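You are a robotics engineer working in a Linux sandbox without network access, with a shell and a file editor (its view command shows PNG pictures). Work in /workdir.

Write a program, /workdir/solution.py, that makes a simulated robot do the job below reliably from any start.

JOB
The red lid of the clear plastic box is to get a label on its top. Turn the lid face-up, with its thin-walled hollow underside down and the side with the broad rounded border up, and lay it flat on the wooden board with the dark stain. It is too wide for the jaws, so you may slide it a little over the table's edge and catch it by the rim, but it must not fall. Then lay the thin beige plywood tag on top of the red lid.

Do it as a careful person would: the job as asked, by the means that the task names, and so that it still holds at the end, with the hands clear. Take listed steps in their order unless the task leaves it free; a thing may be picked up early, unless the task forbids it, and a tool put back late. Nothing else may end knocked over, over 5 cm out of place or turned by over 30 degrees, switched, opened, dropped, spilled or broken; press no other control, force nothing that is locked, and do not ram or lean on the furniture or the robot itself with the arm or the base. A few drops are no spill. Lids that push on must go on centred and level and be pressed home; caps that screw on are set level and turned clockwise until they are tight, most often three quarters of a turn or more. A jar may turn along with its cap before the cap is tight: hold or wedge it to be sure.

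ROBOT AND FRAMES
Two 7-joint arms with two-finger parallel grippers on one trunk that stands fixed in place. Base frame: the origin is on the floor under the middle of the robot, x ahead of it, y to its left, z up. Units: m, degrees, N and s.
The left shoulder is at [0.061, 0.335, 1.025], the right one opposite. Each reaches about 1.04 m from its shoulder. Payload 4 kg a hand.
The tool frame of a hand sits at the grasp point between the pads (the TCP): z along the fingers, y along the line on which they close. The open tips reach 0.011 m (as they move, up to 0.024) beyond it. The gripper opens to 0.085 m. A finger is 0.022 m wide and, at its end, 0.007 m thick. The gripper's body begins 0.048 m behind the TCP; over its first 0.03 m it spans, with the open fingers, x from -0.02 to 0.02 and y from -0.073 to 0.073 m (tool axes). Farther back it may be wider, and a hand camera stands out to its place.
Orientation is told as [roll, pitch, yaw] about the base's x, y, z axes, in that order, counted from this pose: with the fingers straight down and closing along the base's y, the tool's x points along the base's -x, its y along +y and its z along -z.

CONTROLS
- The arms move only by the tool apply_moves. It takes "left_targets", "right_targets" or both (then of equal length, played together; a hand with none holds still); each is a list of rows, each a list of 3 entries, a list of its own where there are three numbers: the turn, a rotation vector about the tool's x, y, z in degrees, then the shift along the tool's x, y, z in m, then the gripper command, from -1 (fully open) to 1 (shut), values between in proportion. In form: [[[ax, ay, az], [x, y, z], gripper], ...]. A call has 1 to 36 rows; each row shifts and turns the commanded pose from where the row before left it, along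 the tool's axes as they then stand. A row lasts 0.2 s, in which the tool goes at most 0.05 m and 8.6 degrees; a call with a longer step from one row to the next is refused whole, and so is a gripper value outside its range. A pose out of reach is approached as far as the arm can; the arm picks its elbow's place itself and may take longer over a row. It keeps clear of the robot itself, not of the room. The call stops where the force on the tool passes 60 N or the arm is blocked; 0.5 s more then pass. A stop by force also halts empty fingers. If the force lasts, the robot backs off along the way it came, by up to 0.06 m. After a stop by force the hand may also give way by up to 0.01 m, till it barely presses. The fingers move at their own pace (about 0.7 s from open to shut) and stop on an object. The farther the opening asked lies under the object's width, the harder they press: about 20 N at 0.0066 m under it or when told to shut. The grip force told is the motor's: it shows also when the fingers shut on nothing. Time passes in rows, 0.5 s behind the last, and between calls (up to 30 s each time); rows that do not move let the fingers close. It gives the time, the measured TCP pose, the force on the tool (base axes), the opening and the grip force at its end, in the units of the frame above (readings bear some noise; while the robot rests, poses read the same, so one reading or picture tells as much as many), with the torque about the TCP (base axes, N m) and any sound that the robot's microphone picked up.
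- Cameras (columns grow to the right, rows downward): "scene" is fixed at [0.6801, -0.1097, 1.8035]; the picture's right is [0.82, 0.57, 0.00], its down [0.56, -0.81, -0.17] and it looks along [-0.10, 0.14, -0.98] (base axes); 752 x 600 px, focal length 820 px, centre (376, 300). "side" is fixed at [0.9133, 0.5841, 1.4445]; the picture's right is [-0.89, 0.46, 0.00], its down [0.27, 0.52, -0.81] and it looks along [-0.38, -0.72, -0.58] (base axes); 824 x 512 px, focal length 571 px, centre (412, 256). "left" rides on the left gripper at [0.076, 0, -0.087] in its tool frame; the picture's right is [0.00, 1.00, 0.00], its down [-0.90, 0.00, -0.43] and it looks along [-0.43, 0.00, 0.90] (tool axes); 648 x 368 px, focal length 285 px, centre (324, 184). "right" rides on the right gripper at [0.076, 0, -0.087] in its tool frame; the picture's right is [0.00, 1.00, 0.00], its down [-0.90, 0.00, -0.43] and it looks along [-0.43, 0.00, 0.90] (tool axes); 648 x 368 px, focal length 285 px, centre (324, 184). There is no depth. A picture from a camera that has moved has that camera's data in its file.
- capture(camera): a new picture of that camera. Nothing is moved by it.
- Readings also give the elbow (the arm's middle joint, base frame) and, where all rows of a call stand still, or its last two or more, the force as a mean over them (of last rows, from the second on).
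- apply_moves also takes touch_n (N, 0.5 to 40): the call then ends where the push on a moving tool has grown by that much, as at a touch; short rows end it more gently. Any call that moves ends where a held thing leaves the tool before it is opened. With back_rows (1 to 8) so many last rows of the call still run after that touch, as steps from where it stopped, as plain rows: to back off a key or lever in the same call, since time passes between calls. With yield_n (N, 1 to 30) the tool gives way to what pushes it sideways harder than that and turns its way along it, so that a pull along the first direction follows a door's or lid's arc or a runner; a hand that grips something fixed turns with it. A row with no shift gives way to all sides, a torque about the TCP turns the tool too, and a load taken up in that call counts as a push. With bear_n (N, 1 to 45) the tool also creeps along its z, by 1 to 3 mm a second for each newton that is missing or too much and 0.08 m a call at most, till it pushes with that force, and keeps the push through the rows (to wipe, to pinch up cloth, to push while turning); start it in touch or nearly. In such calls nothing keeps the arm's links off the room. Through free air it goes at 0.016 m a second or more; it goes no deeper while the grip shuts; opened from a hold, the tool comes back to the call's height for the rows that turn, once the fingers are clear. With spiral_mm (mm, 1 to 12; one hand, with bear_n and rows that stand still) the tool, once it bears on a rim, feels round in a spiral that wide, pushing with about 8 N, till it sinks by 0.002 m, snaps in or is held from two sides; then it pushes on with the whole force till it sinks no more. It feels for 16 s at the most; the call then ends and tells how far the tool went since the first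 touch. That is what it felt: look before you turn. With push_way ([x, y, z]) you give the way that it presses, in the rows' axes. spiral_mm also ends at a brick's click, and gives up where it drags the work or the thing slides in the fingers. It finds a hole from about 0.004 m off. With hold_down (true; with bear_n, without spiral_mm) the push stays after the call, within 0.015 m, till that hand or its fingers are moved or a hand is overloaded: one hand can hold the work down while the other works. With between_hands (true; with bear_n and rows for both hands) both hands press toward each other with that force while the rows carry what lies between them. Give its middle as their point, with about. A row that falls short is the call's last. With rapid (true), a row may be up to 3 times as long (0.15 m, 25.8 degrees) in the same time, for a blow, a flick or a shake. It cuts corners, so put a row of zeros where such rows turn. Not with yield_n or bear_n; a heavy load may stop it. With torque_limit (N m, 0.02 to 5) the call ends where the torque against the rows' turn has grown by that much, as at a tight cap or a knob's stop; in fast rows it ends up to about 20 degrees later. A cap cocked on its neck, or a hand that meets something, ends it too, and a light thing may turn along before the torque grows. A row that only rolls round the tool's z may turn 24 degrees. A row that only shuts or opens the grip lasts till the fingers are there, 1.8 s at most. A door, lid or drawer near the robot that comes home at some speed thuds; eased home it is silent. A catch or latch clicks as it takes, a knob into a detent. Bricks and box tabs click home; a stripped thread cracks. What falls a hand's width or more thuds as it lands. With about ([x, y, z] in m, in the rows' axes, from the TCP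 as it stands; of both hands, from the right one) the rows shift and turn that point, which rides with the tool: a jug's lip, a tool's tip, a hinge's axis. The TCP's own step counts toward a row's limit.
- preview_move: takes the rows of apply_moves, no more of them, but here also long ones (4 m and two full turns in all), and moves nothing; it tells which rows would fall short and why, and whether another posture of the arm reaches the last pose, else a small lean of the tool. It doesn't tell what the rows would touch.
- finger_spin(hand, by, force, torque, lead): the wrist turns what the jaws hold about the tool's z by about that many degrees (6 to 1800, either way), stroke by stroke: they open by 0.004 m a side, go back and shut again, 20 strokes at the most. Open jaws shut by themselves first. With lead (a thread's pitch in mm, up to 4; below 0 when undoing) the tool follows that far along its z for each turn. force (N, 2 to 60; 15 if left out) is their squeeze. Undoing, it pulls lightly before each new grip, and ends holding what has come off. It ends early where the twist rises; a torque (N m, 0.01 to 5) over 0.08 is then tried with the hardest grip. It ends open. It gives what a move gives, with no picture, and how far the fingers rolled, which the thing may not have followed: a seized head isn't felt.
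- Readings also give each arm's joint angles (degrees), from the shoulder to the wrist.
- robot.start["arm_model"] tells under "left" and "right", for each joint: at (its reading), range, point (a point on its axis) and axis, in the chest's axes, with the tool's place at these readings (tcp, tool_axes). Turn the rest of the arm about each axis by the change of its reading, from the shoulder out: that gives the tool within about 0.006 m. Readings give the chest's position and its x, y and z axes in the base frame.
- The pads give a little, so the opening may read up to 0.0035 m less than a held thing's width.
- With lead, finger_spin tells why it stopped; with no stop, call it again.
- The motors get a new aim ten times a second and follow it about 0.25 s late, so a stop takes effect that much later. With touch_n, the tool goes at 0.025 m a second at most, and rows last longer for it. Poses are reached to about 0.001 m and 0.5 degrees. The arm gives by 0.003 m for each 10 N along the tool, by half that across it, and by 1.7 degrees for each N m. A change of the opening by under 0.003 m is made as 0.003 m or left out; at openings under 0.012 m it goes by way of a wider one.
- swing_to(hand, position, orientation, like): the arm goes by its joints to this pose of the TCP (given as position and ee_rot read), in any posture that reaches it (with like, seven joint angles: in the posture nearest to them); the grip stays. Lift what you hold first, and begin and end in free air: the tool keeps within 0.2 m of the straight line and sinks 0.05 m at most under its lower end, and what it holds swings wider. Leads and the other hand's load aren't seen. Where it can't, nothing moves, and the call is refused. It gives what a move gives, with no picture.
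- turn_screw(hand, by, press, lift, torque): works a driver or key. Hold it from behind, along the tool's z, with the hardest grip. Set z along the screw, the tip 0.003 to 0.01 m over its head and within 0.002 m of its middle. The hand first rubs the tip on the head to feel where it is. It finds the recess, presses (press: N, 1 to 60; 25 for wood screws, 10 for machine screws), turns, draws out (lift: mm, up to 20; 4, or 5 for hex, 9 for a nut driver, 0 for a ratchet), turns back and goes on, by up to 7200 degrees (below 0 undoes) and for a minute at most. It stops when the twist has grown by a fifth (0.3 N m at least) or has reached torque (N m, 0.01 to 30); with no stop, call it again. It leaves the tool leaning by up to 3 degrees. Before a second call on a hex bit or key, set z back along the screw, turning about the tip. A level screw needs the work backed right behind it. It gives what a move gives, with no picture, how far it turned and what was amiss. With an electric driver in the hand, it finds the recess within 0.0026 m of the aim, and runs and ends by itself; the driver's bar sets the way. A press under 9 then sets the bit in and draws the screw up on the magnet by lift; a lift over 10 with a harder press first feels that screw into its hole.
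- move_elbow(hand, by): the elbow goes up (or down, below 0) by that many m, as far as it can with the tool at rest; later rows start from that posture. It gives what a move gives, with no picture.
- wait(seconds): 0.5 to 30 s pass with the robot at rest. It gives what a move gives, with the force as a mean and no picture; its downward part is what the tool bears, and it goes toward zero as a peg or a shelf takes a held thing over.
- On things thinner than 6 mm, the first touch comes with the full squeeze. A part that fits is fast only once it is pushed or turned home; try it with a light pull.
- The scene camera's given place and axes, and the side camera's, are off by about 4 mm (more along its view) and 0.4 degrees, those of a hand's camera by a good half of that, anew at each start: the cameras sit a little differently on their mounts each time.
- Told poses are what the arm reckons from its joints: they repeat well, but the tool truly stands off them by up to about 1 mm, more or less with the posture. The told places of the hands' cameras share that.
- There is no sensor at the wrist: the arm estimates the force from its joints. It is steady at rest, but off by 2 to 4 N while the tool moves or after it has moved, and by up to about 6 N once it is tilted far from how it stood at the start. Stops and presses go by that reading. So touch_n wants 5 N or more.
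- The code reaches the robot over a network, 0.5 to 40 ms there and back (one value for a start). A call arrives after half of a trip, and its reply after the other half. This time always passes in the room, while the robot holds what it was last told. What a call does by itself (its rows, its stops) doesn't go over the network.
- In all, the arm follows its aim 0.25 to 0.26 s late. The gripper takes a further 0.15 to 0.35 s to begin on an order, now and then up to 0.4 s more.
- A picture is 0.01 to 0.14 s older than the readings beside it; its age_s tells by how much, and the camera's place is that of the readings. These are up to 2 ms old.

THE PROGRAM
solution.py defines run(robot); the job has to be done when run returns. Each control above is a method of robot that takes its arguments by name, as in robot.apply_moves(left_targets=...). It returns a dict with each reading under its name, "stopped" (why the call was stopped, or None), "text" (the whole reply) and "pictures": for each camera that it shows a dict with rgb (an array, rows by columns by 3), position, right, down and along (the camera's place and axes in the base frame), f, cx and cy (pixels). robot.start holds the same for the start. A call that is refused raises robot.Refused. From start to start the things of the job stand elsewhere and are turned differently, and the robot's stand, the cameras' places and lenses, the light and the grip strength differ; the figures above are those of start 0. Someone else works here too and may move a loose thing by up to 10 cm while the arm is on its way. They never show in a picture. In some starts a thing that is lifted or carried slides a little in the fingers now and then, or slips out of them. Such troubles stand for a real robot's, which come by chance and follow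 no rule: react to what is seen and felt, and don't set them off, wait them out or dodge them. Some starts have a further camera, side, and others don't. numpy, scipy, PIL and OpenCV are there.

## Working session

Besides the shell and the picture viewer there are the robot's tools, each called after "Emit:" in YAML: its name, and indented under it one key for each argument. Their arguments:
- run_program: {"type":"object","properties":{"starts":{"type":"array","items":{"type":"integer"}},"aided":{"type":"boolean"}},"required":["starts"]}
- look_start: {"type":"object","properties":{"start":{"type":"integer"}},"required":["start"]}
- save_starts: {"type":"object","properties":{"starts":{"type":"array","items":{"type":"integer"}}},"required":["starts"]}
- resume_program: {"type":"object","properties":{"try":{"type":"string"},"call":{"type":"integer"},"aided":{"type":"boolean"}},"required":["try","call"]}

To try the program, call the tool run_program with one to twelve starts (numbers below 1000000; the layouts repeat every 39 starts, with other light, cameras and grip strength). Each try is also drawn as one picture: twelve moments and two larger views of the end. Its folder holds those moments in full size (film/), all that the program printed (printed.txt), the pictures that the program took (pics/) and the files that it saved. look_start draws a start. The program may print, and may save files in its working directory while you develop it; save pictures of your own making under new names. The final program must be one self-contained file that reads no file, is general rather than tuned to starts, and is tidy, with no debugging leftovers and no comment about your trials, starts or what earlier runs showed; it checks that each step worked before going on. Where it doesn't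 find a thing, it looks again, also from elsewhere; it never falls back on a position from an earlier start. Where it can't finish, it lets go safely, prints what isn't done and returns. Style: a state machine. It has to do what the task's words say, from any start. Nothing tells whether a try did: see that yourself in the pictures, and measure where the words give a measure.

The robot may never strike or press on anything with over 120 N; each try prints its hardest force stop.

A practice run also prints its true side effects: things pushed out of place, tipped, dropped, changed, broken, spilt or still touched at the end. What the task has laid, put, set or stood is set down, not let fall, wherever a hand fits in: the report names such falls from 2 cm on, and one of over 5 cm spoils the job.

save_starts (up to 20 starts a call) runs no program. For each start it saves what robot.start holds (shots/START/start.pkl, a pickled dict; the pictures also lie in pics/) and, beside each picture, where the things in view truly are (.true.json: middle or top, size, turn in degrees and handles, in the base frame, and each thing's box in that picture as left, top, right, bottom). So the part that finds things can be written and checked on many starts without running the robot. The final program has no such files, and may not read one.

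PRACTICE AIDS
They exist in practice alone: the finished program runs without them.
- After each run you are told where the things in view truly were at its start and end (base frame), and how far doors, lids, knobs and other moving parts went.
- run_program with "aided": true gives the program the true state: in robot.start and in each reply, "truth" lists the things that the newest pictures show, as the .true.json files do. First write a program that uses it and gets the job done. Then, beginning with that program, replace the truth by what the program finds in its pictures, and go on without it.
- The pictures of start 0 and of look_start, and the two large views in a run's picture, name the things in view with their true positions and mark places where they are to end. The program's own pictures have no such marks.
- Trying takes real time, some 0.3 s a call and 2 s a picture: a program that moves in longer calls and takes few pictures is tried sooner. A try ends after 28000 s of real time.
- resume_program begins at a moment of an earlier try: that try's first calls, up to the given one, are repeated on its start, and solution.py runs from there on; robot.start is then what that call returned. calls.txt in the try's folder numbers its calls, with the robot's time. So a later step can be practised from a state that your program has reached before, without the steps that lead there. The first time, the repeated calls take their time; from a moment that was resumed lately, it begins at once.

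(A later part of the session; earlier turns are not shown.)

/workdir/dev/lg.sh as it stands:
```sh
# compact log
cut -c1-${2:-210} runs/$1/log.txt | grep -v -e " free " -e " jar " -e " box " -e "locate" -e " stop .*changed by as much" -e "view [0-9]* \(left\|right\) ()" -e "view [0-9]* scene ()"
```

Emit:
run_program:
  starts: [42,43,44,46,47,48,49,50,51,52,54,55]
  aided: true

```text
start 42: the program ran to its end; ended at 111 s after 67 calls; force stops 0; side effects: none; picture: runs/022_start42/film.png
truly, at the start (base frame, m): lid middle [0.736, -0.115, 0.77], turned -50.0 degrees; brown wooden board middle [0.588, 0.042, 0.767], turned 83.0 degrees; plywood tag middle [0.709, -0.006, 0.761], turned -44.0 degrees
truly, at the end (base frame, m): lid middle [0.59, 0.042, 0.782], turned -70.0 degrees; brown wooden board middle [0.588, 0.042, 0.767], turned 83.0 degrees; plywood tag middle [0.588, 0.044, 0.788], turned -70.0 degrees; lid middle [0.86, -0.1, 0.927], turned -90.0 degrees
truly, parts that move: block pair turns from 0 (shut) to 16 (open) degrees: 0 at the start, 0 to 0 on the way, 0 at the end; block pair turns from 0 (shut) to 16 (open) degrees: 0 at the start, 0 to 0 on the way, 0 at the end; block pair turns from 0 (shut) to 16 (open) degrees: 0 at the start, 0 to 0 on the way, 0 at the end; block pair turns from 0 (shut) to 16 (open) degrees: -0 at the start, -0 to -0 on the way, -0 at the end; block pair turns from 0 (shut) to 16 (open) degrees: 0 at the start, 0 to 0 on the way, 0 at the end; block pair turns from 0 (shut) to 16 (open) degrees: -0 at the start, -0 to -0 on the way, -0 at the end; block pair turns from 0 (shut) to 16 (open) degrees: -0 at the start, -0 to -0 on the way, -0 at the end; left table drawer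 slides from 0 (shut) to 300 (open) mm: 0 at the start, 0 to 0 on the way, 0 at the end
Done: the lid lies face-up on the board and the tag lies on the lid.

start 43: the program ran to its end; ended at 121 s after 65 calls; force stops 0; side effects: none; picture: runs/022_start43/film.png
truly, at the start (base frame, m): lid middle [0.753, -0.149, 0.768], turned -92.0 degrees; brown wooden board middle [0.596, 0.243, 0.767], turned -168.0 degrees; plywood tag middle [0.723, 0.049, 0.761], turned -41.0 degrees
truly, at the end (base frame, m): lid middle [0.6, 0.243, 0.782], turned -137.0 degrees; brown wooden board middle [0.596, 0.243, 0.767], turned -168.0 degrees; plywood tag middle [0.601, 0.241, 0.788], turned -137.0 degrees; lidded box middle [0.616, -0.631, 0.79], turned 67.0 degrees
truly, parts that move: right table drawer slides from 0 (shut) to 300 (open) mm: 0 at the start, 0 to 0 on the way, 0 at the end; block pair turns from 0 (shut) to 16 (open) degrees: 0.1 at the start, 0.1 to 0.1 on the way, 0.1 at the end; block pair turns from 0 (shut) to 16 (open) degrees: 0.1 at the start, 0.1 to 0.1 on the way, 0.1 at the end; block pair turns from 0 (shut) to 16 (open) degrees: 0.1 at the start, 0.1 to 0.1 on the way, 0.1 at the end; block pair turns from 0 (shut) to 16 (open) degrees: 0 at the start, 0 to 0 on the way, 0 at the end; block pair turns from 0 (shut) to 16 (open) degrees: 0.1 at the start, 0.1 to 0.1 on the way, 0.1 at the end; block pair turns from 0 (shut) to 16 (open) degrees: 0 at the start, 0 to 0 on the way, 0 at the end; block pair turns from 0 (shut) to 16 (open) degrees: 0 at the start, 0 to 0 on the way, 0 at the end
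Done: the lid lies face-up on the board and the tag lies on the lid.

start 44: the program ran to its end; ended at 113 s after 63 calls; force stops 0; side effects: none; picture: runs/022_start44/film.png
truly, at the start (base frame, m): lid middle [0.803, -0.099, 0.768], turned -92.0 degrees; brown wooden board middle [0.647, -0.081, 0.767], turned -139.0 degrees; plywood tag middle [0.846, 0.068, 0.761], turned 62.0 degrees
truly, at the end (base frame, m): lid middle [0.644, -0.082, 0.782], turned -105.0 degrees; brown wooden board middle [0.647, -0.081, 0.767], turned -139.0 degrees; plywood tag middle [0.644, -0.076, 0.788], turned 74.0 degrees; lidded box middle [0.65, -0.586, 0.79], turned 141.0 degrees
truly, parts that move: left table drawer slides from 0 (shut) to 300 (open) mm: 0 at the start, 0 to 0 on the way, 0 at the end; block pair turns from 0 (shut) to 16 (open) degrees: 0 at the start, 0 to 0 on the way, 0 at the end; block pair turns from 0 (shut) to 16 (open) degrees: 0 at the start, 0 to 0 on the way, 0 at the end; block pair turns from 0 (shut) to 16 (open) degrees: -0 at the start, -0 to -0 on the way, -0 at the end; block pair turns from 0 (shut) to 16 (open) degrees: 0 at the start, 0 to 0 on the way, 0 at the end; block pair turns from 0 (shut) to 16 (open) degrees: -0 at the start, -0 to -0 on the way, -0 at the end; block pair turns from 0 (shut) to 16 (open) degrees: 0 at the start, 0 to 0 on the way, 0 at the end; block pair turns from 0 (shut) to 16 (open) degrees: 0.1 at the start, 0.1 to 0.1 on the way, 0.1 at the end
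Done: the lid lies face-up on the board and the tag lies on the lid.

start 46: the program ran to its end; ended at 124 s after 77 calls; force stops 0; side effects: none; picture: runs/022_start46/film.png
truly, at the start (base frame, m): lid middle [0.803, -0.1, 0.768], turned -92.0 degrees; brown wooden board middle [0.54, 0.065, 0.767], turned 159.0 degrees; plywood tag middle [0.85, 0.074, 0.761], turned -49.0 degrees
truly, at the end (base frame, m): lid middle [0.532, 0.059, 0.782], turned -72.0 degrees; brown wooden board middle [0.54, 0.065, 0.767], turned 159.0 degrees; plywood tag middle [0.534, 0.056, 0.788], turned -72.0 degrees; lidded box middle [0.66, -0.56, 0.79], turned -125.0 degrees
truly, parts that move: left table drawer slides from 0 (shut) to 300 (open) mm: 0 at the start, 0 to 0 on the way, 0 at the end; block pair turns from 0 (shut) to 16 (open) degrees: 0 at the start, 0 to 0 on the way, 0 at the end; block pair turns from 0 (shut) to 16 (open) degrees: 0 at the start, 0 to 0 on the way, 0 at the end; block pair turns from 0 (shut) to 16 (open) degrees: 0.1 at the start, 0.1 to 0.1 on the way, 0.1 at the end; block pair turns from 0 (shut) to 16 (open) degrees: 0.1 at the start, 0.1 to 0.1 on the way, 0.1 at the end; block pair turns from 0 (shut) to 16 (open) degrees: 0.1 at the start, 0.1 to 0.1 on the way, 0.1 at the end; block pair turns from 0 (shut) to 16 (open) degrees: 0.1 at the start, 0.1 to 0.1 on the way, 0.1 at the end; block pair turns from 0 (shut) to 16 (open) degrees: 0.1 at the start, 0.1 to 0.1 on the way, 0.1 at the end
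PICK_TAG: the touch did not come where it was expected
Done: the lid lies face-up on the board and the tag lies on the lid.

start 47: the program ran to its end; ended at 107 s after 63 calls; force stops 0; side effects: none; picture: runs/022_start47/film.png
truly, at the start (base frame, m): lid middle [0.784, -0.099, 0.77], turned -78.0 degrees; brown wooden board middle [0.552, 0.082, 0.767], turned 172.0 degrees; plywood tag middle [0.755, -0.01, 0.761], turned -131.0 degrees; lidded box middle [0.619, -0.268, 0.79], turned 128.0 degrees
truly, at the end (base frame, m): lid middle [0.548, 0.079, 0.782], turned -71.0 degrees; brown wooden board middle [0.552, 0.082, 0.767], turned 172.0 degrees; plywood tag middle [0.546, 0.08, 0.788], turned -71.0 degrees; lidded box middle [0.619, -0.268, 0.79], turned 128.0 degrees
truly, parts that move: block pair turns from 0 (shut) to 16 (open) degrees: 0 at the start, 0 to 0 on the way, 0 at the end; block pair turns from 0 (shut) to 16 (open) degrees: 0 at the start, 0 to 0 on the way, 0 at the end; left table drawer slides from 0 (shut) to 300 (open) mm: 0 at the start, 0 to 0 on the way, 0 at the end; block pair turns from 0 (shut) to 16 (open) degrees: 0 at the start, 0 to 0 on the way, 0 at the end; block pair turns from 0 (shut) to 16 (open) degrees: -0 at the start, -0 to -0 on the way, -0 at the end; block pair turns from 0 (shut) to 16 (open) degrees: -0 at the start, -0 to -0 on the way, -0 at the end; block pair turns from 0 (shut) to 16 (open) degrees: 0 at the start, 0 to 0 on the way, 0 at the end; block pair turns from 0 (shut) to 16 (open) degrees: -0 at the start, -0 to -0 on the way, -0 at the end
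Done: the lid lies face-up on the board and the tag lies on the lid.

start 48: the program ran to its end; ended at 111 s after 65 calls; force stops 0; side effects: none; picture: runs/022_start48/film.png
truly, at the start (base frame, m): lid middle [0.803, -0.099, 0.768], turned -92.0 degrees; brown wooden board middle [0.633, 0.154, 0.767], turned -162.0 degrees; plywood tag middle [0.824, 0.059, 0.761], turned 142.0 degrees; lidded box middle [0.604, -0.261, 0.79], turned -29.0 degrees
truly, at the end (base frame, m): lid middle [0.637, 0.155, 0.782], turned -138.0 degrees; brown wooden board middle [0.633, 0.154, 0.767], turned -162.0 degrees; plywood tag middle [0.638, 0.154, 0.788], turned -137.0 degrees; lidded box middle [0.604, -0.261, 0.79], turned -29.0 degrees
truly, parts that move: right table drawer slides from 0 (shut) to 300 (open) mm: 0 at the start, 0 to 0 on the way, 0 at the end; block pair turns from 0 (shut) to 16 (open) degrees: 0.1 at the start, 0.1 to 0.1 on the way, 0.1 at the end; block pair turns from 0 (shut) to 16 (open) degrees: 0.1 at the start, 0.1 to 0.1 on the way, 0.1 at the end; block pair turns from 0 (shut) to 16 (open) degrees: 0 at the start, 0 to 0 on the way, 0 at the end; block pair turns from 0 (shut) to 16 (open) degrees: 0.1 at the start, 0.1 to 0.1 on the way, 0.1 at the end; block pair turns from 0 (shut) to 16 (open) degrees: 0 at the start, 0 to 0 on the way, 0 at the end; block pair turns from 0 (shut) to 16 (open) degrees: 0.1 at the start, 0.1 to 0.1 on the way, 0.1 at the end; block pair turns from 0 (shut) to 16 (open) degrees: 0 at the start, 0 to 0 on the way, 0 at the end
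Done: the lid lies face-up on the board and the tag lies on the lid.

start 49: the program ran to its end; ended at 116 s after 67 calls; force stops 0; side effects: none; picture: runs/022_start49/film.png
truly, at the start (base frame, m): lid middle [0.754, -0.109, 0.77], turned -102.0 degrees; brown wooden board middle [0.603, 0.143, 0.767], turned -64.0 degrees; plywood tag middle [0.688, -0.168, 0.761], turned 10.0 degrees
truly, at the end (base frame, m): lid middle [0.602, 0.139, 0.782], turned -91.0 degrees; brown wooden board middle [0.603, 0.143, 0.767], turned -64.0 degrees; plywood tag middle [0.601, 0.141, 0.788], turned 89.0 degrees; lidded box middle [0.572, -0.295, 0.79], turned 94.0 degrees
truly, parts that move: block pair turns from 0 (shut) to 16 (open) degrees: 0 at the start, 0 to 0 on the way, 0 at the end; block pair turns from 0 (shut) to 16 (open) degrees: 0 at the start, 0 to 0 on the way, 0 at the end; block pair turns from 0 (shut) to 16 (open) degrees: -0 at the start, -0 to -0 on the way, -0 at the end; block pair turns from 0 (shut) to 16 (open) degrees: 0 at the start, 0 to 0 on the way, 0 at the end; left table drawer slides from 0 (shut) to 300 (open) mm: 0 at the start, 0 to 0 on the way, 0 at the end; block pair turns from 0 (shut) to 16 (open) degrees: -0 at the start, -0 to -0 on the way, -0 at the end; block pair turns from 0 (shut) to 16 (open) degrees: 0 at the start, 0 to 0 on the way, 0 at the end; block pair turns from 0 (shut) to 16 (open) degrees: -0 at the start, -0 to -0 on the way, -0 at the end
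Done: the lid lies face-up on the board and the tag lies on the lid.

start 50: the program ran to its end; ended at 131 s after 86 calls; force stops 0; side effects: none; picture: runs/022_start50/film.png
truly, at the start (base frame, m): lid middle [0.753, -0.1, 0.768], turned -92.0 degrees; brown wooden board middle [0.608, 0.136, 0.767], turned 116.0 degrees; plywood tag middle [0.914, 0.03, 0.761], turned -97.0 degrees
truly, at the end (base frame, m): lid middle [0.607, 0.132, 0.782], turned -91.0 degrees; brown wooden board middle [0.608, 0.136, 0.767], turned 116.0 degrees; plywood tag middle [0.986, -0.039, 0.761], turned -96.0 degrees; lidded box middle [0.6, -0.396, 0.79], turned -122.0 degrees; lid middle [0.86, -0.1, 0.927], turned -90.0 degrees
truly, parts that move: block pair turns from 0 (shut) to 16 (open) degrees: 0 at the start, 0 to 0 on the way, 0 at the end; block pair turns from 0 (shut) to 16 (open) degrees: 0 at the start, 0 to 0 on the way, 0 at the end; block pair turns from 0 (shut) to 16 (open) degrees: 0 at the start, 0 to 0 on the way, 0 at the end; block pair turns from 0 (shut) to 16 (open) degrees: -0 at the start, -0 to -0 on the way, -0 at the end; block pair turns from 0 (shut) to 16 (open) degrees: 0 at the start, 0 to 0 on the way, 0 at the end; block pair turns from 0 (shut) to 16 (open) degrees: -0 at the start, -0 to -0 on the way, -0 at the end; block pair turns from 0 (shut) to 16 (open) degrees: -0 at the start, -0 to -0 on the way, -0 at the end; left table drawer slides from 0 (shut) to 300 (open) mm: 0 at the start, 0 to 0 on the way, 0 at the end
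DRAG_TAG: no hand gets at the tag
DRAG_TAG: no hand gets at the tag
DRAG_TAG: no hand gets at the tag
DRAG_TAG: no hand gets at the tag
DRAG_TAG: no hand gets at the tag
DRAG_TAG: no hand gets at the tag
DRAG_TAG: no hand gets at the tag
DRAG_TAG: no hand gets at the tag
DRAG_TAG: no hand gets at the tag
DRAG_TAG: no hand gets at the tag
DRAG_TAG: no hand gets at the tag
Not done: the tag does not lie on the lid.

start 51: the program ran to its end; ended at 119 s after 70 calls; force stops 0; side effects: none; picture: runs/022_start51/film.png
truly, at the start (base frame, m): lid middle [0.803, -0.15, 0.77], turned -92.0 degrees; brown wooden board middle [0.632, -0.042, 0.767], turned 26.0 degrees; plywood tag middle [0.856, -0.051, 0.761], turned 5.0 degrees; lidded box middle [0.546, -0.393, 0.79], turned -91.0 degrees
truly, at the end (base frame, m): lid middle [0.635, -0.04, 0.782], turned -124.0 degrees; brown wooden board middle [0.632, -0.042, 0.767], turned 26.0 degrees; plywood tag middle [0.634, -0.039, 0.788], turned 56.0 degrees; lidded box middle [0.546, -0.393, 0.79], turned -91.0 degrees
truly, parts that move: right table drawer slides from 0 (shut) to 300 (open) mm: 0 at the start, 0 to 0 on the way, 0 at the end; block pair turns from 0 (shut) to 16 (open) degrees: 0.1 at the start, 0.1 to 0.1 on the way, 0.1 at the end; block pair turns from 0 (shut) to 16 (open) degrees: 0.1 at the start, 0.1 to 0.1 on the way, 0.1 at the end; block pair turns from 0 (shut) to 16 (open) degrees: 0 at the start, 0 to 0 on the way, 0 at the end; block pair turns from 0 (shut) to 16 (open) degrees: 0 at the start, 0 to 0 on the way, 0 at the end; block pair turns from 0 (shut) to 16 (open) degrees: 0 at the start, 0 to 0 on the way, 0 at the end; block pair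 turns from 0 (shut) to 16 (open) degrees: 0 at the start, 0 to 0 on the way, 0 at the end; block pair turns from 0 (shut) to 16 (open) degrees: -0 at the start, -0 to -0 on the way, -0 at the end
Done: the lid lies face-up on the board and the tag lies on the lid.

start 52: the program ran to its end; ended at 77 s after 48 calls; force stops 0; side effects: none; picture: runs/022_start52/film.png
truly, at the start (base frame, m): lid middle [0.753, -0.1, 0.768], turned -92.0 degrees; brown wooden board middle [0.509, 0.247, 0.767], turned 34.0 degrees; plywood tag middle [0.817, 0.068, 0.761], turned -67.0 degrees
truly, at the end (base frame, m): lid middle [0.509, 0.247, 0.782], turned -117.0 degrees; brown wooden board middle [0.509, 0.247, 0.767], turned 34.0 degrees; plywood tag middle [0.734, 0.046, 0.761], turned -63.0 degrees; cut length of line middle [0.763, 0.213, 0.76]; block pair middle [0.823, 0.24, 0.764], turned to 0.0 degrees (shut 0.0, open 16.0)
truly, parts that move: right table drawer slides from 0 (shut) to 300 (open) mm: 0 at the start, 0 to 0 on the way, 0 at the end; block pair turns from 0 (shut) to 16 (open) degrees: 0.1 at the start, 0.1 to 0.1 on the way, 0.1 at the end; block pair turns from 0 (shut) to 16 (open) degrees: 0.1 at the start, 0.1 to 0.1 on the way, 0.1 at the end; block pair turns from 0 (shut) to 16 (open) degrees: 0 at the start, 0 to 0 on the way, 0 at the end; block pair turns from 0 (shut) to 16 (open) degrees: 0.1 at the start, 0.1 to 0.1 on the way, 0.1 at the end; block pair turns from 0 (shut) to 16 (open) degrees: 0 at the start, 0 to 0 on the way, 0 at the end; block pair turns from 0 (shut) to 16 (open) degrees: 0.1 at the start, 0.1 to 0.1 on the way, 0.1 at the end; block pair turns from 0 (shut) to 16 (open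) degrees: 0 at the start, 0 to 0 on the way, 0 at the end
SURVEY: the right arm did not arrive: it fell short
SURVEY: the right arm did not arrive: it fell short
SURVEY: the right arm did not arrive: it fell short
SURVEY: the right arm did not arrive: it fell short
SURVEY: the right arm did not arrive: it fell short
SURVEY: the right arm did not arrive: it fell short
SURVEY: the right arm did not arrive: it fell short
SURVEY: the right arm did not arrive: it fell short
SURVEY: the right arm did not arrive: it fell short
SURVEY: the right arm did not arrive: it fell short
SURVEY: the right arm did not arrive: it fell short
The hands could not be cleared: the right arm did not arrive: it fell short
Not done: the lid does not lie face-up and flat on the board.
Not done: the tag does not lie on the lid.

start 54: the program ran to its end; ended at 136 s after 82 calls; force stops 0; side effects: none; picture: runs/022_start54/film.png
truly, at the start (base frame, m): lid middle [0.805, -0.051, 0.77], turned -97.0 degrees; brown wooden board middle [0.623, 0.069, 0.767], turned 42.0 degrees; plywood tag middle [0.761, -0.112, 0.761], turned -102.0 degrees
truly, at the end (base frame, m): lid middle [0.621, 0.072, 0.782], turned -110.0 degrees; brown wooden board middle [0.623, 0.069, 0.767], turned 42.0 degrees; plywood tag middle [0.619, 0.073, 0.788], turned -109.0 degrees; lidded box middle [0.717, -0.418, 0.79], turned 90.0 degrees
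truly, parts that move: right table drawer slides from 0 (shut) to 300 (open) mm: 0 at the start, 0 to 0 on the way, 0 at the end; block pair turns from 0 (shut) to 16 (open) degrees: 0.1 at the start, 0.1 to 0.1 on the way, 0.1 at the end; block pair turns from 0 (shut) to 16 (open) degrees: 0.1 at the start, 0.1 to 0.1 on the way, 0.1 at the end; block pair turns from 0 (shut) to 16 (open) degrees: 0 at the start, 0 to 0 on the way, 0 at the end; block pair turns from 0 (shut) to 16 (open) degrees: 0.1 at the start, 0.1 to 0.1 on the way, 0.1 at the end; block pair turns from 0 (shut) to 16 (open) degrees: 0 at the start, 0 to 0 on the way, 0 at the end; block pair turns from 0 (shut) to 16 (open) degrees: -1.5 at the start, -1.5 to -1.5 on the way, -1.5 at the end; block pair turns from 0 (shut) to 16 (open) degrees: 0.1 at the start, 0.1 to 0.1 on the way, 0.1 at the end
PICK_TAG: the tag is not in the right hand
Done: the lid lies face-up on the board and the tag lies on the lid.

start 55: the program ran to its end; ended at 145 s after 81 calls; force stops 0; side effects: none; picture: runs/022_start55/film.png
truly, at the start (base frame, m): lid middle [0.703, -0.15, 0.768], turned -92.0 degrees; brown wooden board middle [0.515, 0.305, 0.767], turned -104.0 degrees; plywood tag middle [0.786, -0.002, 0.761], turned -30.0 degrees
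truly, at the end (base frame, m): lid middle [0.516, 0.301, 0.782], turned -77.0 degrees; brown wooden board middle [0.515, 0.305, 0.767], turned -104.0 degrees; plywood tag middle [0.515, 0.297, 0.788], turned -77.0 degrees; lid middle [0.81, -0.15, 0.927], turned -90.0 degrees
truly, parts that move: block pair turns from 0 (shut) to 16 (open) degrees: 0 at the start, 0 to 0 on the way, 0 at the end; block pair turns from 0 (shut) to 16 (open) degrees: 0 at the start, 0 to 0 on the way, 0 at the end; block pair turns from 0 (shut) to 16 (open) degrees: -0 at the start, -0 to -0 on the way, -0 at the end; block pair turns from 0 (shut) to 16 (open) degrees: 0 at the start, 0 to 0 on the way, 0 at the end; block pair turns from 0 (shut) to 16 (open) degrees: -0 at the start, -0 to -0 on the way, -0 at the end; block pair turns from 0 (shut) to 16 (open) degrees: 0 at the start, 0 to 0 on the way, 0 at the end; block pair turns from 0 (shut) to 16 (open) degrees: -0 at the start, -0 to -0 on the way, -0 at the end; block pair turns from 0 (shut) to 16 (open) degrees: -0 at the start, -0 to -0 on the way, -0 at the end
PICK_TAG: the tag is not in the left hand
Done: the lid lies face-up on the board and the tag lies on the lid.
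```

```bash
cd /workdir; sh dev/lg.sh 022_start52 250 | sed -n 1,75p
```

```text
  0.0 STATE SURVEY
  0.0   view 0 scene ((lid,(0.753,-0.1,0.768),-92,180),(brown,(0.509,0.247,0.767),34,0),(plywo,(0.817,0.068,0.761),-67,0))
  0.0   view 1 left ((lid,(0.753,-0.1,0.768),-92,180),(brown,(0.509,0.247,0.767),34,0),(plywo,(0.817,0.068,0.761),-67,0))
  0.0   view 2 right ((lid,(0.753,-0.1,0.768),-92,180),(brown,(0.509,0.247,0.767),34,0),(plywo,(0.817,0.068,0.761),-67,0))
  0.0 spot board [0.5098 0.2505 0.7670 yaw 34.2 tilt 0.0]
  0.0 spot lid [0.7556 -0.0971 0.7685 yaw 86.9 tilt 0.0]
  0.0 STATE PINCH_LID
  0.0 costs left 0.7082 0.599
  0.0 costs right 0.4628 0.7509
 11.9 swing right [1.0, 1.0, 2.0, -1.0, -0.0, -2.0, 1.0]
 13.2 route left 0.75  [0.7539 -0.0142 0.7926 yaw -3.1 tilt 160.0]
 20.7   view 3 left ((lid,(0.753,-0.1,0.768),-92,180),(brown,(0.509,0.247,0.767),34,0),(plywo,(0.817,0.068,0.761),-67,0))
 20.7   view 4 scene ((lid,(0.753,-0.1,0.768),-92,180),(brown,(0.509,0.247,0.767),34,0),(plywo,(0.817,0.068,0.761),-67,0))
 20.7 spot lid [0.7552 -0.1000 0.7685 yaw 87.6 tilt 0.0]
 26.8 touch short 0.0000
 29.0 take lid 0.0027 30.4
 32.8 STATE HAND_OVER
 32.8   view 5 left ((lid,(0.599,-0.021,0.908),-110,180),(brown,(0.509,0.247,0.767),34,0),(plywo,(0.734,0.046,0.761),-63,0))
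 32.8   view 6 scene ((lid,(0.599,-0.021,0.908),-110,180),(brown,(0.509,0.247,0.767),34,0),(plywo,(0.734,0.046,0.761),-63,0))
 32.8 hold [0.5993 -0.0208 0.9095 yaw -109.8 tilt 178.5] (0.001308,1.554)
 37.1 take lid 0.0167 34.7
 40.5 STATE TURN_LID
 49.8 STATE SET_LID_DOWN
 49.8   view 7 left ((lid,(0.6,-0.021,0.907),-110,1),(brown,(0.509,0.247,0.767),34,0),(plywo,(0.734,0.046,0.761),-63,0))
 49.8   view 8 scene ((lid,(0.6,-0.021,0.907),-110,1),(brown,(0.509,0.247,0.767),34,0),(plywo,(0.734,0.046,0.761),-63,0))
 49.8 hold [0.5996 -0.0168 0.9096 yaw -109.6 tilt 0.3] (0.003433,0.2362)
 49.8 spot board [0.5103 0.2459 0.7670 yaw 34.3 tilt 0.0]
 49.8 route right 0.08 direct [0.4703 0.1646 0.8378 yaw -27.2 tilt 107.9]
 52.7   view 9 left ((lid,(0.512,0.243,0.856),-117,19),(brown,(0.509,0.247,0.767),34,0),(plywo,(0.734,0.046,0.761),-63,0))
 52.7   view 10 scene ((lid,(0.512,0.243,0.856),-117,19),(brown,(0.509,0.247,0.767),34,0),(plywo,(0.734,0.046,0.761),-63,0))
 52.7 hold [0.5130 0.2431 0.8587 yaw -116.8 tilt 18.1] (0.004419,0.2221)
 52.7 spot board [0.5102 0.2455 0.7670 yaw 34.0 tilt 0.0]
 65.6 STATE SURVEY
 69.2 short (0.03811,0.5924) [14.9, 27.1, -37.7, 110.8, -14.6, -2.0, -54.6]
 69.2 PRINT SURVEY: the right arm did not arrive: it fell short
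 69.2 STATE RECOVER
 69.2 STATE SURVEY
 70.0 short (0.0381,0.1) [14.9, 27.1, -37.7, 110.8, -14.6, -2.1, -54.6]
 70.0 PRINT SURVEY: the right arm did not arrive: it fell short
 70.0 STATE RECOVER
 70.0 STATE SURVEY
 70.7 short (0.0382,0.1) [14.9, 27.1, -37.6, 110.8, -14.6, -2.0, -54.6]
 70.7 PRINT SURVEY: the right arm did not arrive: it fell short
 70.7 STATE RECOVER
 70.7 STATE SURVEY
 71.5 short (0.0383,0) [15.0, 27.1, -37.6, 110.8, -14.6, -2.0, -54.6]
 71.5 PRINT SURVEY: the right arm did not arrive: it fell short
 71.5 STATE RECOVER
 71.5 STATE SURVEY
 72.2 short (0.0382,0) [14.9, 27.1, -37.6, 110.8, -14.6, -2.0, -54.6]
 72.2 PRINT SURVEY: the right arm did not arrive: it fell short
 72.2 STATE RECOVER
 72.2 STATE SURVEY
 73.0 short (0.0381,0.1) [14.9, 27.1, -37.7, 110.9, -14.6, -2.1, -54.6]
 73.0 PRINT SURVEY: the right arm did not arrive: it fell short
 73.0 STATE RECOVER
 73.0 STATE SURVEY
 73.7 short (0.038,0) [14.8, 27.1, -37.7, 110.9, -14.6, -2.1, -54.6]
 73.7 PRINT SURVEY: the right arm did not arrive: it fell short
 73.7 STATE RECOVER
 73.7 STATE SURVEY
 74.5 short (0.038,0) [14.8, 27.1, -37.8, 110.9, -14.6, -2.1, -54.6]
 74.5 PRINT SURVEY: the right arm did not arrive: it fell short
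 74.5 STATE RECOVER
 74.5 STATE SURVEY
 75.2 short (0.038,0) [14.8, 27.1, -37.7, 110.9, -14.6, -2.1, -54.6]
 75.2 PRINT SURVEY: the right arm did not arrive: it fell short
 75.2 STATE RECOVER
 75.2 STATE SURVEY
 76.0 short (0.0381,0.1) [14.9, 27.1, -37.7, 110.8, -14.6, -2.1, -54.6]
 76.0 PRINT SURVEY: the right arm did not arrive: it fell short
 76.0 STATE RECOVER
 76.0 STATE SURVEY
 76.7 short (0.0382,0) [14.9, 27.1, -37.6, 110.8, -14.6, -2.0, -54.6]
 76.7 PRINT SURVEY: the right arm did not arrive: it fell short
```

View /workdir/runs/022_start52/film.png

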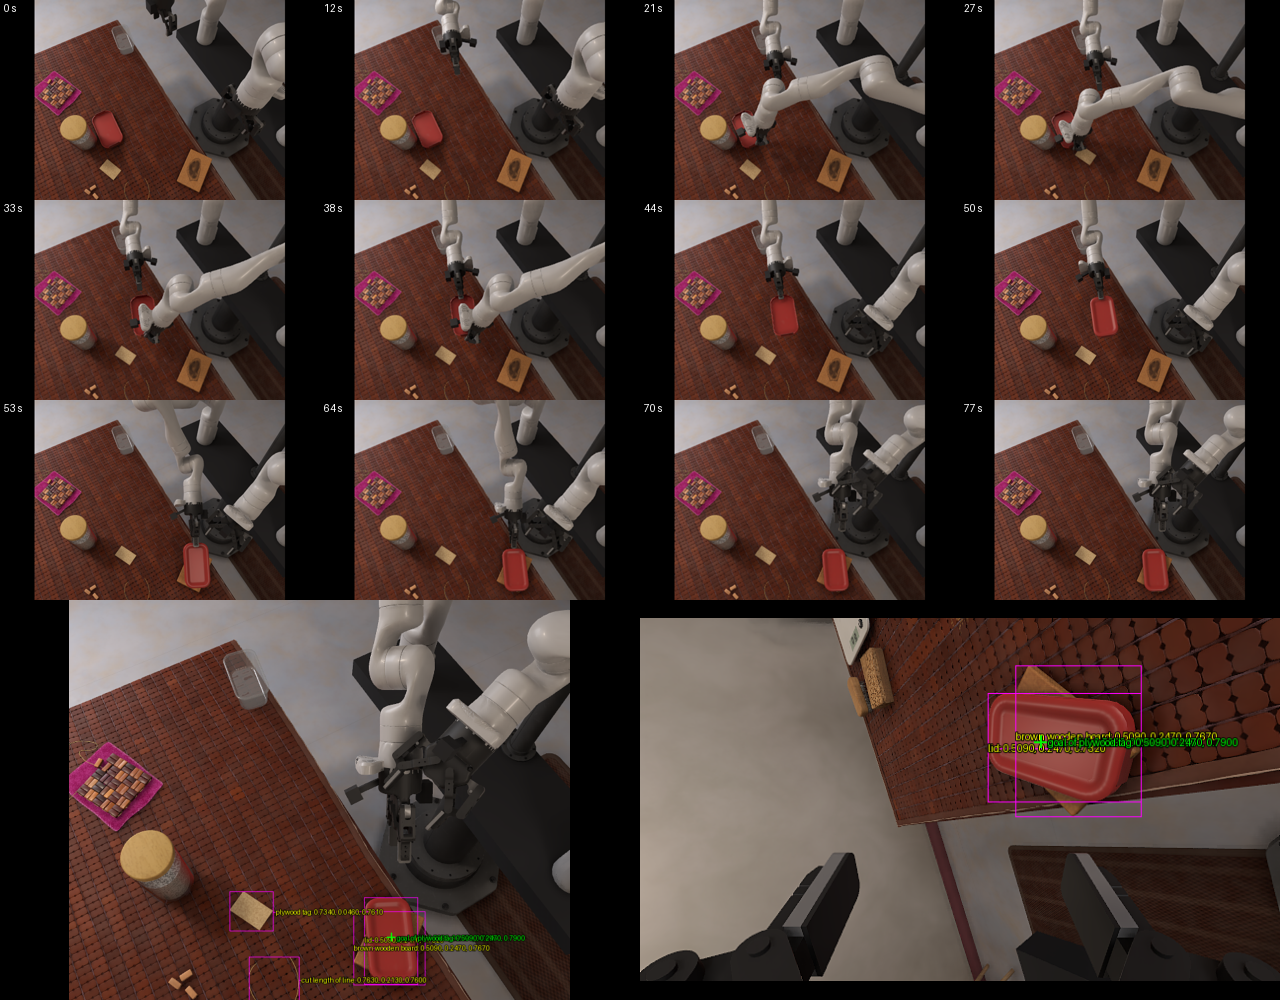

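```bash
cd /workdir; sh dev/lg.sh 022_start50 200 | grep -v "view .* \(left\|right\)" | sed -n 1,60p; grep jar runs/022_start50/log.txt | head -3
```

```text
  0.0 STATE SURVEY
  0.0   view 0 scene ((lid,(0.753,-0.1,0.768),-92,180),(brown,(0.608,0.136,0.767),116,0),(plywo,(0.914,0.03,0.761),-97,0))
  0.0 spot board [0.6145 0.1383 0.7670 yaw 116.2 tilt 0.0]
  0.0 spot lid [0.7572 -0.0995 0.7685 yaw 87.6 tilt 0.0]
  0.0 STATE PINCH_LID
  0.0 costs left 0.4138 0.608
  0.0 costs right 0.5073 0.6595
 11.3 swing left [1.0, 1.0, 1.0, -1.0, 1.0, -1.0, 0.0]
 12.6 route right 0.61  [0.7506 -0.1820 0.7918 yaw 177.6 tilt 170.0]
 16.8 swing right [1.0, 1.0, 3.0, -1.0, -2.0, -1.0, 1.0]
 18.6   view 4 scene ((lid,(0.753,-0.1,0.768),-92,180),(brown,(0.608,0.136,0.767),116,0),(plywo,(0.914,0.03,0.761),-97,0))
 18.6 spot lid [0.7558 -0.0997 0.7685 yaw 88.5 tilt 0.0]
 25.1 touch short -0.0014
 27.3 take lid 0.0028 18.8
 31.3 STATE HAND_OVER
 31.3   view 6 scene ((lid,(0.597,0.019,0.909),-70,179),(brown,(0.608,0.136,0.767),116,0),(plywo,(0.914,0.03,0.761),-97,0))
 31.3 hold [0.5999 0.0189 0.9092 yaw 109.2 tilt 179.1] (0.001061,0.9997)
 35.4 take lid 0.0168 23.8
 38.8 STATE TURN_LID
 51.1 STATE SET_LID_DOWN
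 51.1   view 8 scene ((lid,(0.601,0.021,0.91),-71,0),(brown,(0.608,0.136,0.767),116,0),(plywo,(0.914,0.03,0.761),-97,0))
 51.1 hold [0.6007 0.0191 0.9091 yaw 109.4 tilt 0.1] (0.001426,0.6603)
 51.1 spot board [0.6063 0.1322 0.7670 yaw 116.3 tilt 0.0]
 51.1 route left 0.04 direct [0.6066 0.2208 0.8381 yaw -0.4 tilt 108.0]
 53.1   view 10 scene ((lid,(0.607,0.132,0.859),-91,18),(brown,(0.608,0.136,0.767),116,0),(plywo,(0.914,0.03,0.761),-97,0))
 53.1 hold [0.6060 0.1292 0.8574 yaw 88.8 tilt 18.1] (0.001816,0.1734)
 53.1 spot board [0.6067 0.1321 0.7670 yaw 116.2 tilt 0.0]
 65.6 STATE SURVEY
 74.2   view 11 scene ((lid,(0.607,0.132,0.782),-91,0),(brown,(0.608,0.136,0.767),116,0),(plywo,(0.914,0.03,0.761),-97,0))
 74.2 spot lid [0.6118 0.1354 0.7685 yaw 88.7 tilt 0.0]
 74.2 spot board [0.6109 0.1374 0.7670 yaw 116.2 tilt 0.0]
 74.2 spot lid [0.6087 0.1344 0.7825 yaw 88.8 tilt 0.0]
 74.2 lid offset [-0.0022, -0.0031]
 74.2 spot tag [0.9168 0.0329 0.7615 yaw 83.2 tilt 0.0]
 74.2 STATE PICK_TAG
 74.2 costs (None,None)
 74.2 STATE DRAG_TAG
 74.2 costs (1.6,4.52)
 74.2 drag [-0.1352, 0.0362, 0.0]
 74.2 route left 1.6  [0.9261 0.0485 0.7881 yaw -19.1 tilt 138.0]
 84.7 swing left [-0.0, 1.0, -1.0, -0.0, 1.0, -0.0, -0.0]
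 86.4   view 15 scene ((lid,(0.607,0.132,0.782),-91,0),(brown,(0.608,0.136,0.767),116,0),(plywo,(0.914,0.03,0.761),-97,0))
 86.4 spot tag [0.9122 0.0310 0.7615 yaw 83.6 tilt 0.0]
 91.2 touch short -0.0028
 96.6 STATE SURVEY
103.0   view 16 scene ((lid,(0.607,0.132,0.782),-91,0),(brown,(0.608,0.136,0.767),116,0),(plywo,(0.986,-0.039,0.761),-96,0))
103.0 spot lid [0.6143 0.1361 0.7685 yaw 88.7 tilt 0.0]
103.0 spot board [0.6137 0.1378 0.7670 yaw 115.9 tilt 0.0]
103.0 spot lid [0.6100 0.1329 0.7825 yaw 88.9 tilt 0.0]
103.0 lid offset [-0.0036, -0.0048]
103.0 spot tag [0.9932 -0.0398 0.7615 yaw 83.8 tilt 0.0]
103.0 STATE PICK_TAG
103.0 costs (None,None)
103.0 STATE DRAG_TAG
103.0 costs (None,None)
103.0 costs (None,None)
103.0 costs (None,None)
103.0 costs (None,None)
103.0 costs (None,None)
103.0 costs (None,None)
  0.0 jar 1.834 0.865 -0.1
 74.2 jar 1.638 0.865 -0.1
103.0 jar 1.64 0.865 -0.1
```

View /workdir/runs/022_start50/film.png

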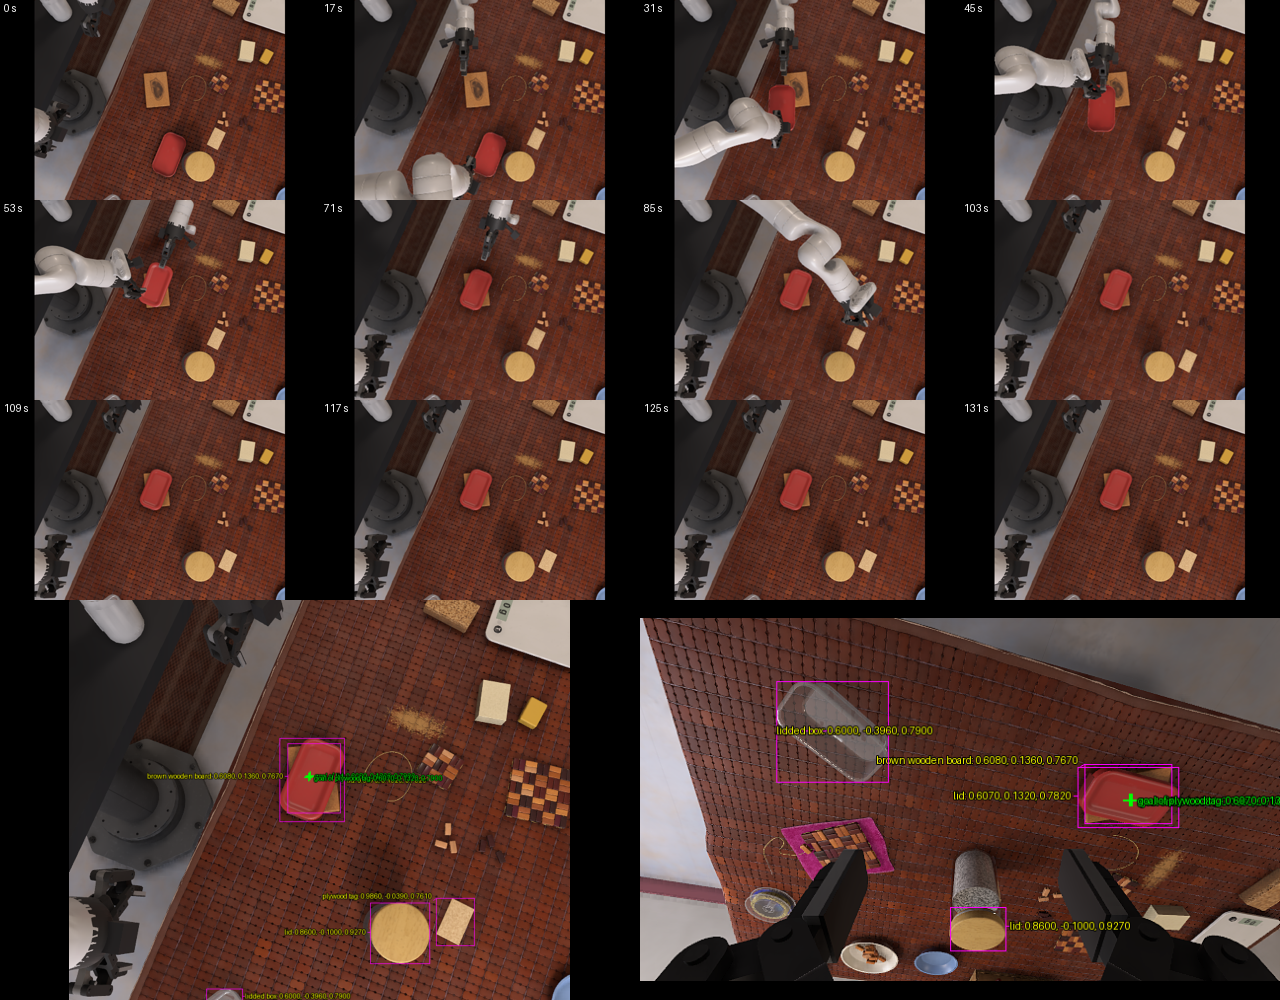

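```bash
cd /workdir; cat dev/t13.py; cat dev/ld.py; ls dev
```

```text
exec(open('/workdir/dev/tsurvey.py').read().split("if __name__")[0])
for lean in (0,10,-10,30,-30,56):
    g=tips_at(np.zeros(3),-Z,Y,lean,0.03,0.01); print(lean,1000*transform(g,[[s*0.011,0,tip_reach(0.03)] for s in(-1,1)]).round(4).ravel())
ims=[]
for s in (6,11,19,26,31,33,36,38):
    j=Job(R(s)); j.survey(); V=[j.view(c) for c in('scene','left','right')]; j.spot(TAG,V); b=j.places[BOARD]
    j.places[LID]=LID.resting(*b[:2,3],heading_of(b[:3,0])+25,TABLE+0.014)
    tag=j.places[TAG]; lit=clutter(j.overview,tag); sh=drag_shifts(j.places,lit)
    t0=time.time()
    for shift in sh[:8]:
        arm,route=j.choose_arm(lambda arm: drag_routes(arm.side,tag,shift),DRAG_OPENING,(TAG,))
        if route: break
    print(s,tag[:2,3],shift,arm.name,route and round(route.cost,2),round(time.time()-t0,1))
    im=np.zeros((300,300,3),np.uint8); P=lambda p:(int(150-(p[1]-tag[1,3])*500),int(150-(p[0]-tag[0,3])*500))
    for p in lit: cv2.circle(im,P(p),1,(255,255,255),-1)
    for k,p in list(j.places.items())+[(TAG,shifted(tag,shift))]: cv2.polylines(im,[np.array([P(q) for q in transform(p,k.outline())])],True,(0,255,0))
    if route: cv2.circle(im,P(transform(route.poses[1],[0,0,0.023])),3,(0,0,255),-1)
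    ims.append(im)
cv2.imwrite('/workdir/v/a.jpg',np.vstack([np.hstack(ims[:4]),np.hstack(ims[4:])]))
import sys,pickle,json,glob,time
exec(''.join(open(f).read() for f in sorted(glob.glob('/workdir/src/[a-d]_*.py'))))
def DEBUG(*a): pass
np.set_printoptions(precision=3,suppress=True,linewidth=200)
SZ={0.17:LID,0.15:BOARD,0.08:TAG}
def load(f):
    d=pickle.load(open(f,'rb')); v=View(d['pic'],d['cam']!='scene'); v.on_hand=d['cam']!='scene'; v.rgb=d['pic']['rgb']; T={}
    for t in d['truth']:
        sh=SZ.get(t.get('size',[0])[0])
        if sh and 'yaw' in t: T[sh]=pose_of(t['centre'])@turn(Z,t['yaw'])@turn(X,t['tilt']); 
    return v,T
def overlay(v,sh,poses,k=3,size=(330,220)):
    im=(255*(v.rgb[...,::-1]/255.)**.7).astype(np.uint8); ev=cv2.cvtColor(((v.evidence[sh]+1)*127).clip(0,255).astype(np.uint8),cv2.COLOR_GRAY2BGR)
    c=v.project(poses[0][:3,3]); o=np.round(c-np.array(size)/2); outs=[]
    for I in(im,ev):
        M=np.array([[k,0,-o[0]*k],[0,k,-o[1]*k]],float); J=cv2.warpAffine(I,M,(size[0]*k,size[1]*k))
        for p,col in zip(poses,[(0,255,0),(255,255,0),(0,0,255)]):
            for q in (v.project(silhouette(sh,p,v)[0])-o)*k: cv2.circle(J,tuple(np.round(q).astype(int).tolist()),1,col,-1)
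        outs.append(J)
    return np.hstack(outs)
col.py
e1.py
e2.py
e3.py
e4.py
e5.py
e6.py
e7.py
hand.py
kin.py
ld.py
lg.sh
lib0.py
ov.py
t1.py
t10.py
t11.py
t12.py
t13.py
t2.py
t3.py
t4.py
t5.py
t6.py
t7.py
t8.py
t9.py
top.py
tp1.py
tp2.py
tp3.py
tplan.py
tsurvey.py
vw.py
x_probe.py
x_shift.py
```

```bash
cd /workdir; for r in 46 54 55; do echo == $r; sh dev/lg.sh 022_start$r 200 | grep -v "view .* \(left\|right\)" | sed -n '/STATE PICK_TAG/,$p' | head -42; done
```

```text
== 46
 71.2 STATE PICK_TAG
 71.2 costs (1.14,None)
 71.2 route left 1.14  [0.8514 0.0754 0.7804 yaw -49.1 tilt 150.0]
 79.7 swing left [1.0, -0.0, 2.0, 1.0, -1.0, -0.0, 1.0]
 81.5   view 15 scene ((lid,(0.532,0.059,0.782),-72,0),(brown,(0.54,0.065,0.767),159,0),(plywo,(0.85,0.074,0.761),-49,0))
 81.5 spot tag [0.8528 0.0722 0.7615 yaw 130.8 tilt 0.0]
 86.0 touch short 0.0029
 87.0 PRINT PICK_TAG: the touch did not come where it was expected
 87.0 STATE RECOVER
 88.3 STATE SURVEY
 92.1   view 16 scene ((lid,(0.532,0.059,0.782),-72,0),(brown,(0.54,0.065,0.767),159,0),(plywo,(0.909,0.077,0.761),-50,0))
 92.1 spot lid [0.5334 0.0604 0.7685 yaw 107.6 tilt 0.0]
 92.1 spot board [0.5394 0.0631 0.7670 yaw 158.1 tilt 0.0]
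 92.1 spot lid [0.5325 0.0601 0.7825 yaw 107.6 tilt 0.0]
 92.1 lid offset [-0.007, -0.003]
 92.1 spot tag [0.9105 0.0769 0.7615 yaw 129.8 tilt 0.0]
 92.1 STATE PICK_TAG
 92.1 costs (1.77,None)
 92.1 route left 1.77  [0.9072 0.0809 0.7797 yaw -50.2 tilt 132.0]
 99.7   view 20 scene ((lid,(0.532,0.059,0.782),-72,0),(brown,(0.54,0.065,0.767),159,0),(plywo,(0.909,0.077,0.761),-50,0))
 99.7 spot tag [0.9104 0.0754 0.7615 yaw 130.0 tilt 0.0]
104.2 touch short 0.0002
106.4 take tag 0.0499 18.4
108.3 STATE LAY_TAG
108.3 route left 0.29 direct [0.5301 0.0675 0.8096 yaw -72.4 tilt 132.0]
111.7   view 23 scene ((lid,(0.532,0.059,0.782),-72,0),(brown,(0.54,0.065,0.767),159,0),(plywo,(0.531,0.062,0.848),-72,0))
111.7 spot lid [0.5343 0.0545 0.7825 yaw 108.1 tilt 0.0]
116.6 touch short -0.0002
121.1 STATE SURVEY
124.3   view 24 scene ((lid,(0.532,0.059,0.782),-72,0),(brown,(0.54,0.065,0.767),159,0),(plywo,(0.534,0.056,0.788),-72,0))
124.3 spot lid [0.5335 0.0607 0.7685 yaw 107.6 tilt 0.0]
124.3 spot board [0.5392 0.0628 0.7670 yaw 158.4 tilt 0.0]
124.3 spot lid [0.5329 0.0595 0.7825 yaw 107.5 tilt 0.0]
124.3 lid offset [-0.0063, -0.0033]
124.3 spot tag [0.5349 0.0570 0.7888 yaw 108.1 tilt 0.0]
124.3 PRINT Done: the lid lies face-up on the board and the tag lies on the lid.
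== 54
 79.1 STATE PICK_TAG
 79.1 costs (None,0.86)
 79.1 route right 0.86  [0.7584 -0.1119 0.7799 yaw 77.5 tilt 160.0]
 88.9 swing right [1.0, -1.0, 2.0, 1.0, -1.0, 0.0, 1.0]
 90.6   view 15 scene ((lid,(0.623,0.072,0.782),-110,0),(brown,(0.623,0.069,0.767),42,0),(plywo,(0.761,-0.112,0.761),-102,0))
 90.6 spot tag [0.7574 -0.1127 0.7615 yaw 77.8 tilt 0.0]
 95.2 touch short 0.0004
 97.2 take tag 0.0432 0
 97.2 PRINT PICK_TAG: the tag is not in the right hand
 97.2 STATE RECOVER
 99.7 STATE SURVEY
103.3   view 16 scene ((lid,(0.623,0.072,0.782),-110,0),(brown,(0.623,0.069,0.767),42,0),(plywo,(0.668,-0.078,0.761),-105,0))
103.3 spot lid [0.6240 0.0737 0.7685 yaw 70.7 tilt 0.0]
103.3 spot board [0.6220 0.0689 0.7670 yaw 41.9 tilt 0.0]
103.3 spot lid [0.6205 0.0694 0.7825 yaw 70.6 tilt 0.0]
103.3 lid offset [-0.0016, 0.0005]
103.3 spot tag [0.6651 -0.0785 0.7615 yaw 74.4 tilt 0.0]
103.3 spot tag [0.6655 -0.0786 0.7615 yaw 74.4 tilt 0.0]
103.3 STATE PICK_TAG
103.3 costs (0.84,0.51)
103.3 route right 0.51  [0.6657 -0.0777 0.7799 yaw 74.4 tilt 160.0]
110.8   view 20 scene ((lid,(0.623,0.072,0.782),-110,0),(brown,(0.623,0.069,0.767),42,0),(plywo,(0.668,-0.078,0.761),-105,0))
110.8 spot tag [0.6640 -0.0783 0.7615 yaw 74.5 tilt 0.0]
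115.4 touch short 0.0004
118.2 take tag 0.05 19.5
120.1 STATE LAY_TAG
120.1 route right 0.26 direct [0.6203 0.0691 0.8109 yaw 70.6 tilt 160.0]
122.0   view 23 scene ((lid,(0.623,0.072,0.782),-110,0),(brown,(0.623,0.069,0.767),42,0),(plywo,(0.62,0.071,0.848),-109,0))
122.0 spot lid [0.6207 0.0711 0.7825 yaw 70.6 tilt 0.0]
127.0 touch short 0.0002
131.7 STATE SURVEY
135.5   view 24 scene ((lid,(0.621,0.072,0.782),-110,0),(brown,(0.623,0.069,0.767),42,0),(plywo,(0.619,0.073,0.788),-109,0))
135.5 spot lid [0.6231 0.0748 0.7685 yaw 70.5 tilt 0.0]
135.5 spot board [0.6222 0.0692 0.7670 yaw 41.8 tilt 0.0]
135.5 spot lid [0.6197 0.0710 0.7825 yaw 70.5 tilt 0.0]
135.5 lid offset [-0.0025, 0.0019]
135.5 spot tag [0.6173 0.0728 0.7888 yaw 70.4 tilt 0.0]
135.5 PRINT Done: the lid lies face-up on the board and the tag lies on the lid.
== 55
 78.0 STATE PICK_TAG
 78.0 costs (1.02,2.16)
 78.0 route left 1.02  [0.7883 -0.0051 0.7799 yaw -30.7 tilt 160.0]
 92.2 swing left [-1.0, -1.0, -3.0, 1.0, 2.0, -0.0, -1.0]
 94.0   view 15 scene ((lid,(0.517,0.301,0.782),-77,0),(brown,(0.515,0.305,0.767),-104,0),(plywo,(0.786,-0.002,0.761),-30,0))
 94.0 spot tag [0.7856 -0.0057 0.7615 yaw 149.4 tilt 0.0]
 98.6 touch short 0.0002
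100.9 take tag 0.0431 0.5
100.9 PRINT PICK_TAG: the tag is not in the left hand
100.9 STATE RECOVER
103.4 STATE SURVEY
108.9   view 16 scene ((lid,(0.517,0.301,0.782),-77,0),(brown,(0.515,0.305,0.767),-104,0),(plywo,(0.722,0.026,0.761),-30,0))
108.9 spot lid [0.5195 0.3079 0.7685 yaw 102.8 tilt 0.0]
108.9 spot board [0.5160 0.3057 0.7670 yaw 75.9 tilt 0.0]
108.9 spot lid [0.5174 0.2996 0.7825 yaw 102.7 tilt 0.0]
108.9 lid offset [0.0014, -0.0061]
108.9 spot tag [0.7224 0.0250 0.7615 yaw 149.3 tilt 0.0]
108.9 STATE PICK_TAG
108.9 costs (0.51,None)
108.9 route left 0.51  [0.7221 0.0252 0.7788 yaw -30.7 tilt 170.0]
118.8   view 20 scene ((lid,(0.517,0.301,0.782),-77,0),(brown,(0.515,0.305,0.767),-104,0),(plywo,(0.722,0.026,0.761),-30,0))
118.8 spot tag [0.7205 0.0227 0.7615 yaw 149.3 tilt 0.0]
123.5 touch short 0.0004
126.1 take tag 0.0499 25.1
128.1 STATE LAY_TAG
128.1 route left 0.25 direct [0.5172 0.3006 0.8100 yaw -77.3 tilt 170.0]
131.2   view 23 scene ((lid,(0.517,0.301,0.782),-77,0),(brown,(0.515,0.305,0.767),-104,0),(plywo,(0.517,0.299,0.849),-77,0))
131.2 spot lid [0.5162 0.2980 0.7825 yaw 102.7 tilt 0.0]
136.0 touch short 0.0000
140.9 STATE SURVEY
145.1   view 24 scene ((lid,(0.516,0.301,0.782),-77,0),(brown,(0.515,0.305,0.767),-104,0),(plywo,(0.515,0.297,0.788),-77,0))
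145.1 spot lid [0.5193 0.3064 0.7685 yaw 102.9 tilt 0.0]
145.1 spot board [0.5159 0.3056 0.7670 yaw 76.0 tilt 0.0]
145.1 spot lid [0.5169 0.2994 0.7825 yaw 102.9 tilt 0.0]
145.1 lid offset [0.001, -0.0062]
145.1 spot tag [0.5159 0.2978 0.7888 yaw 102.9 tilt 0.0]
145.1 PRINT Done: the lid lies face-up on the board and the tag lies on the lid.
```

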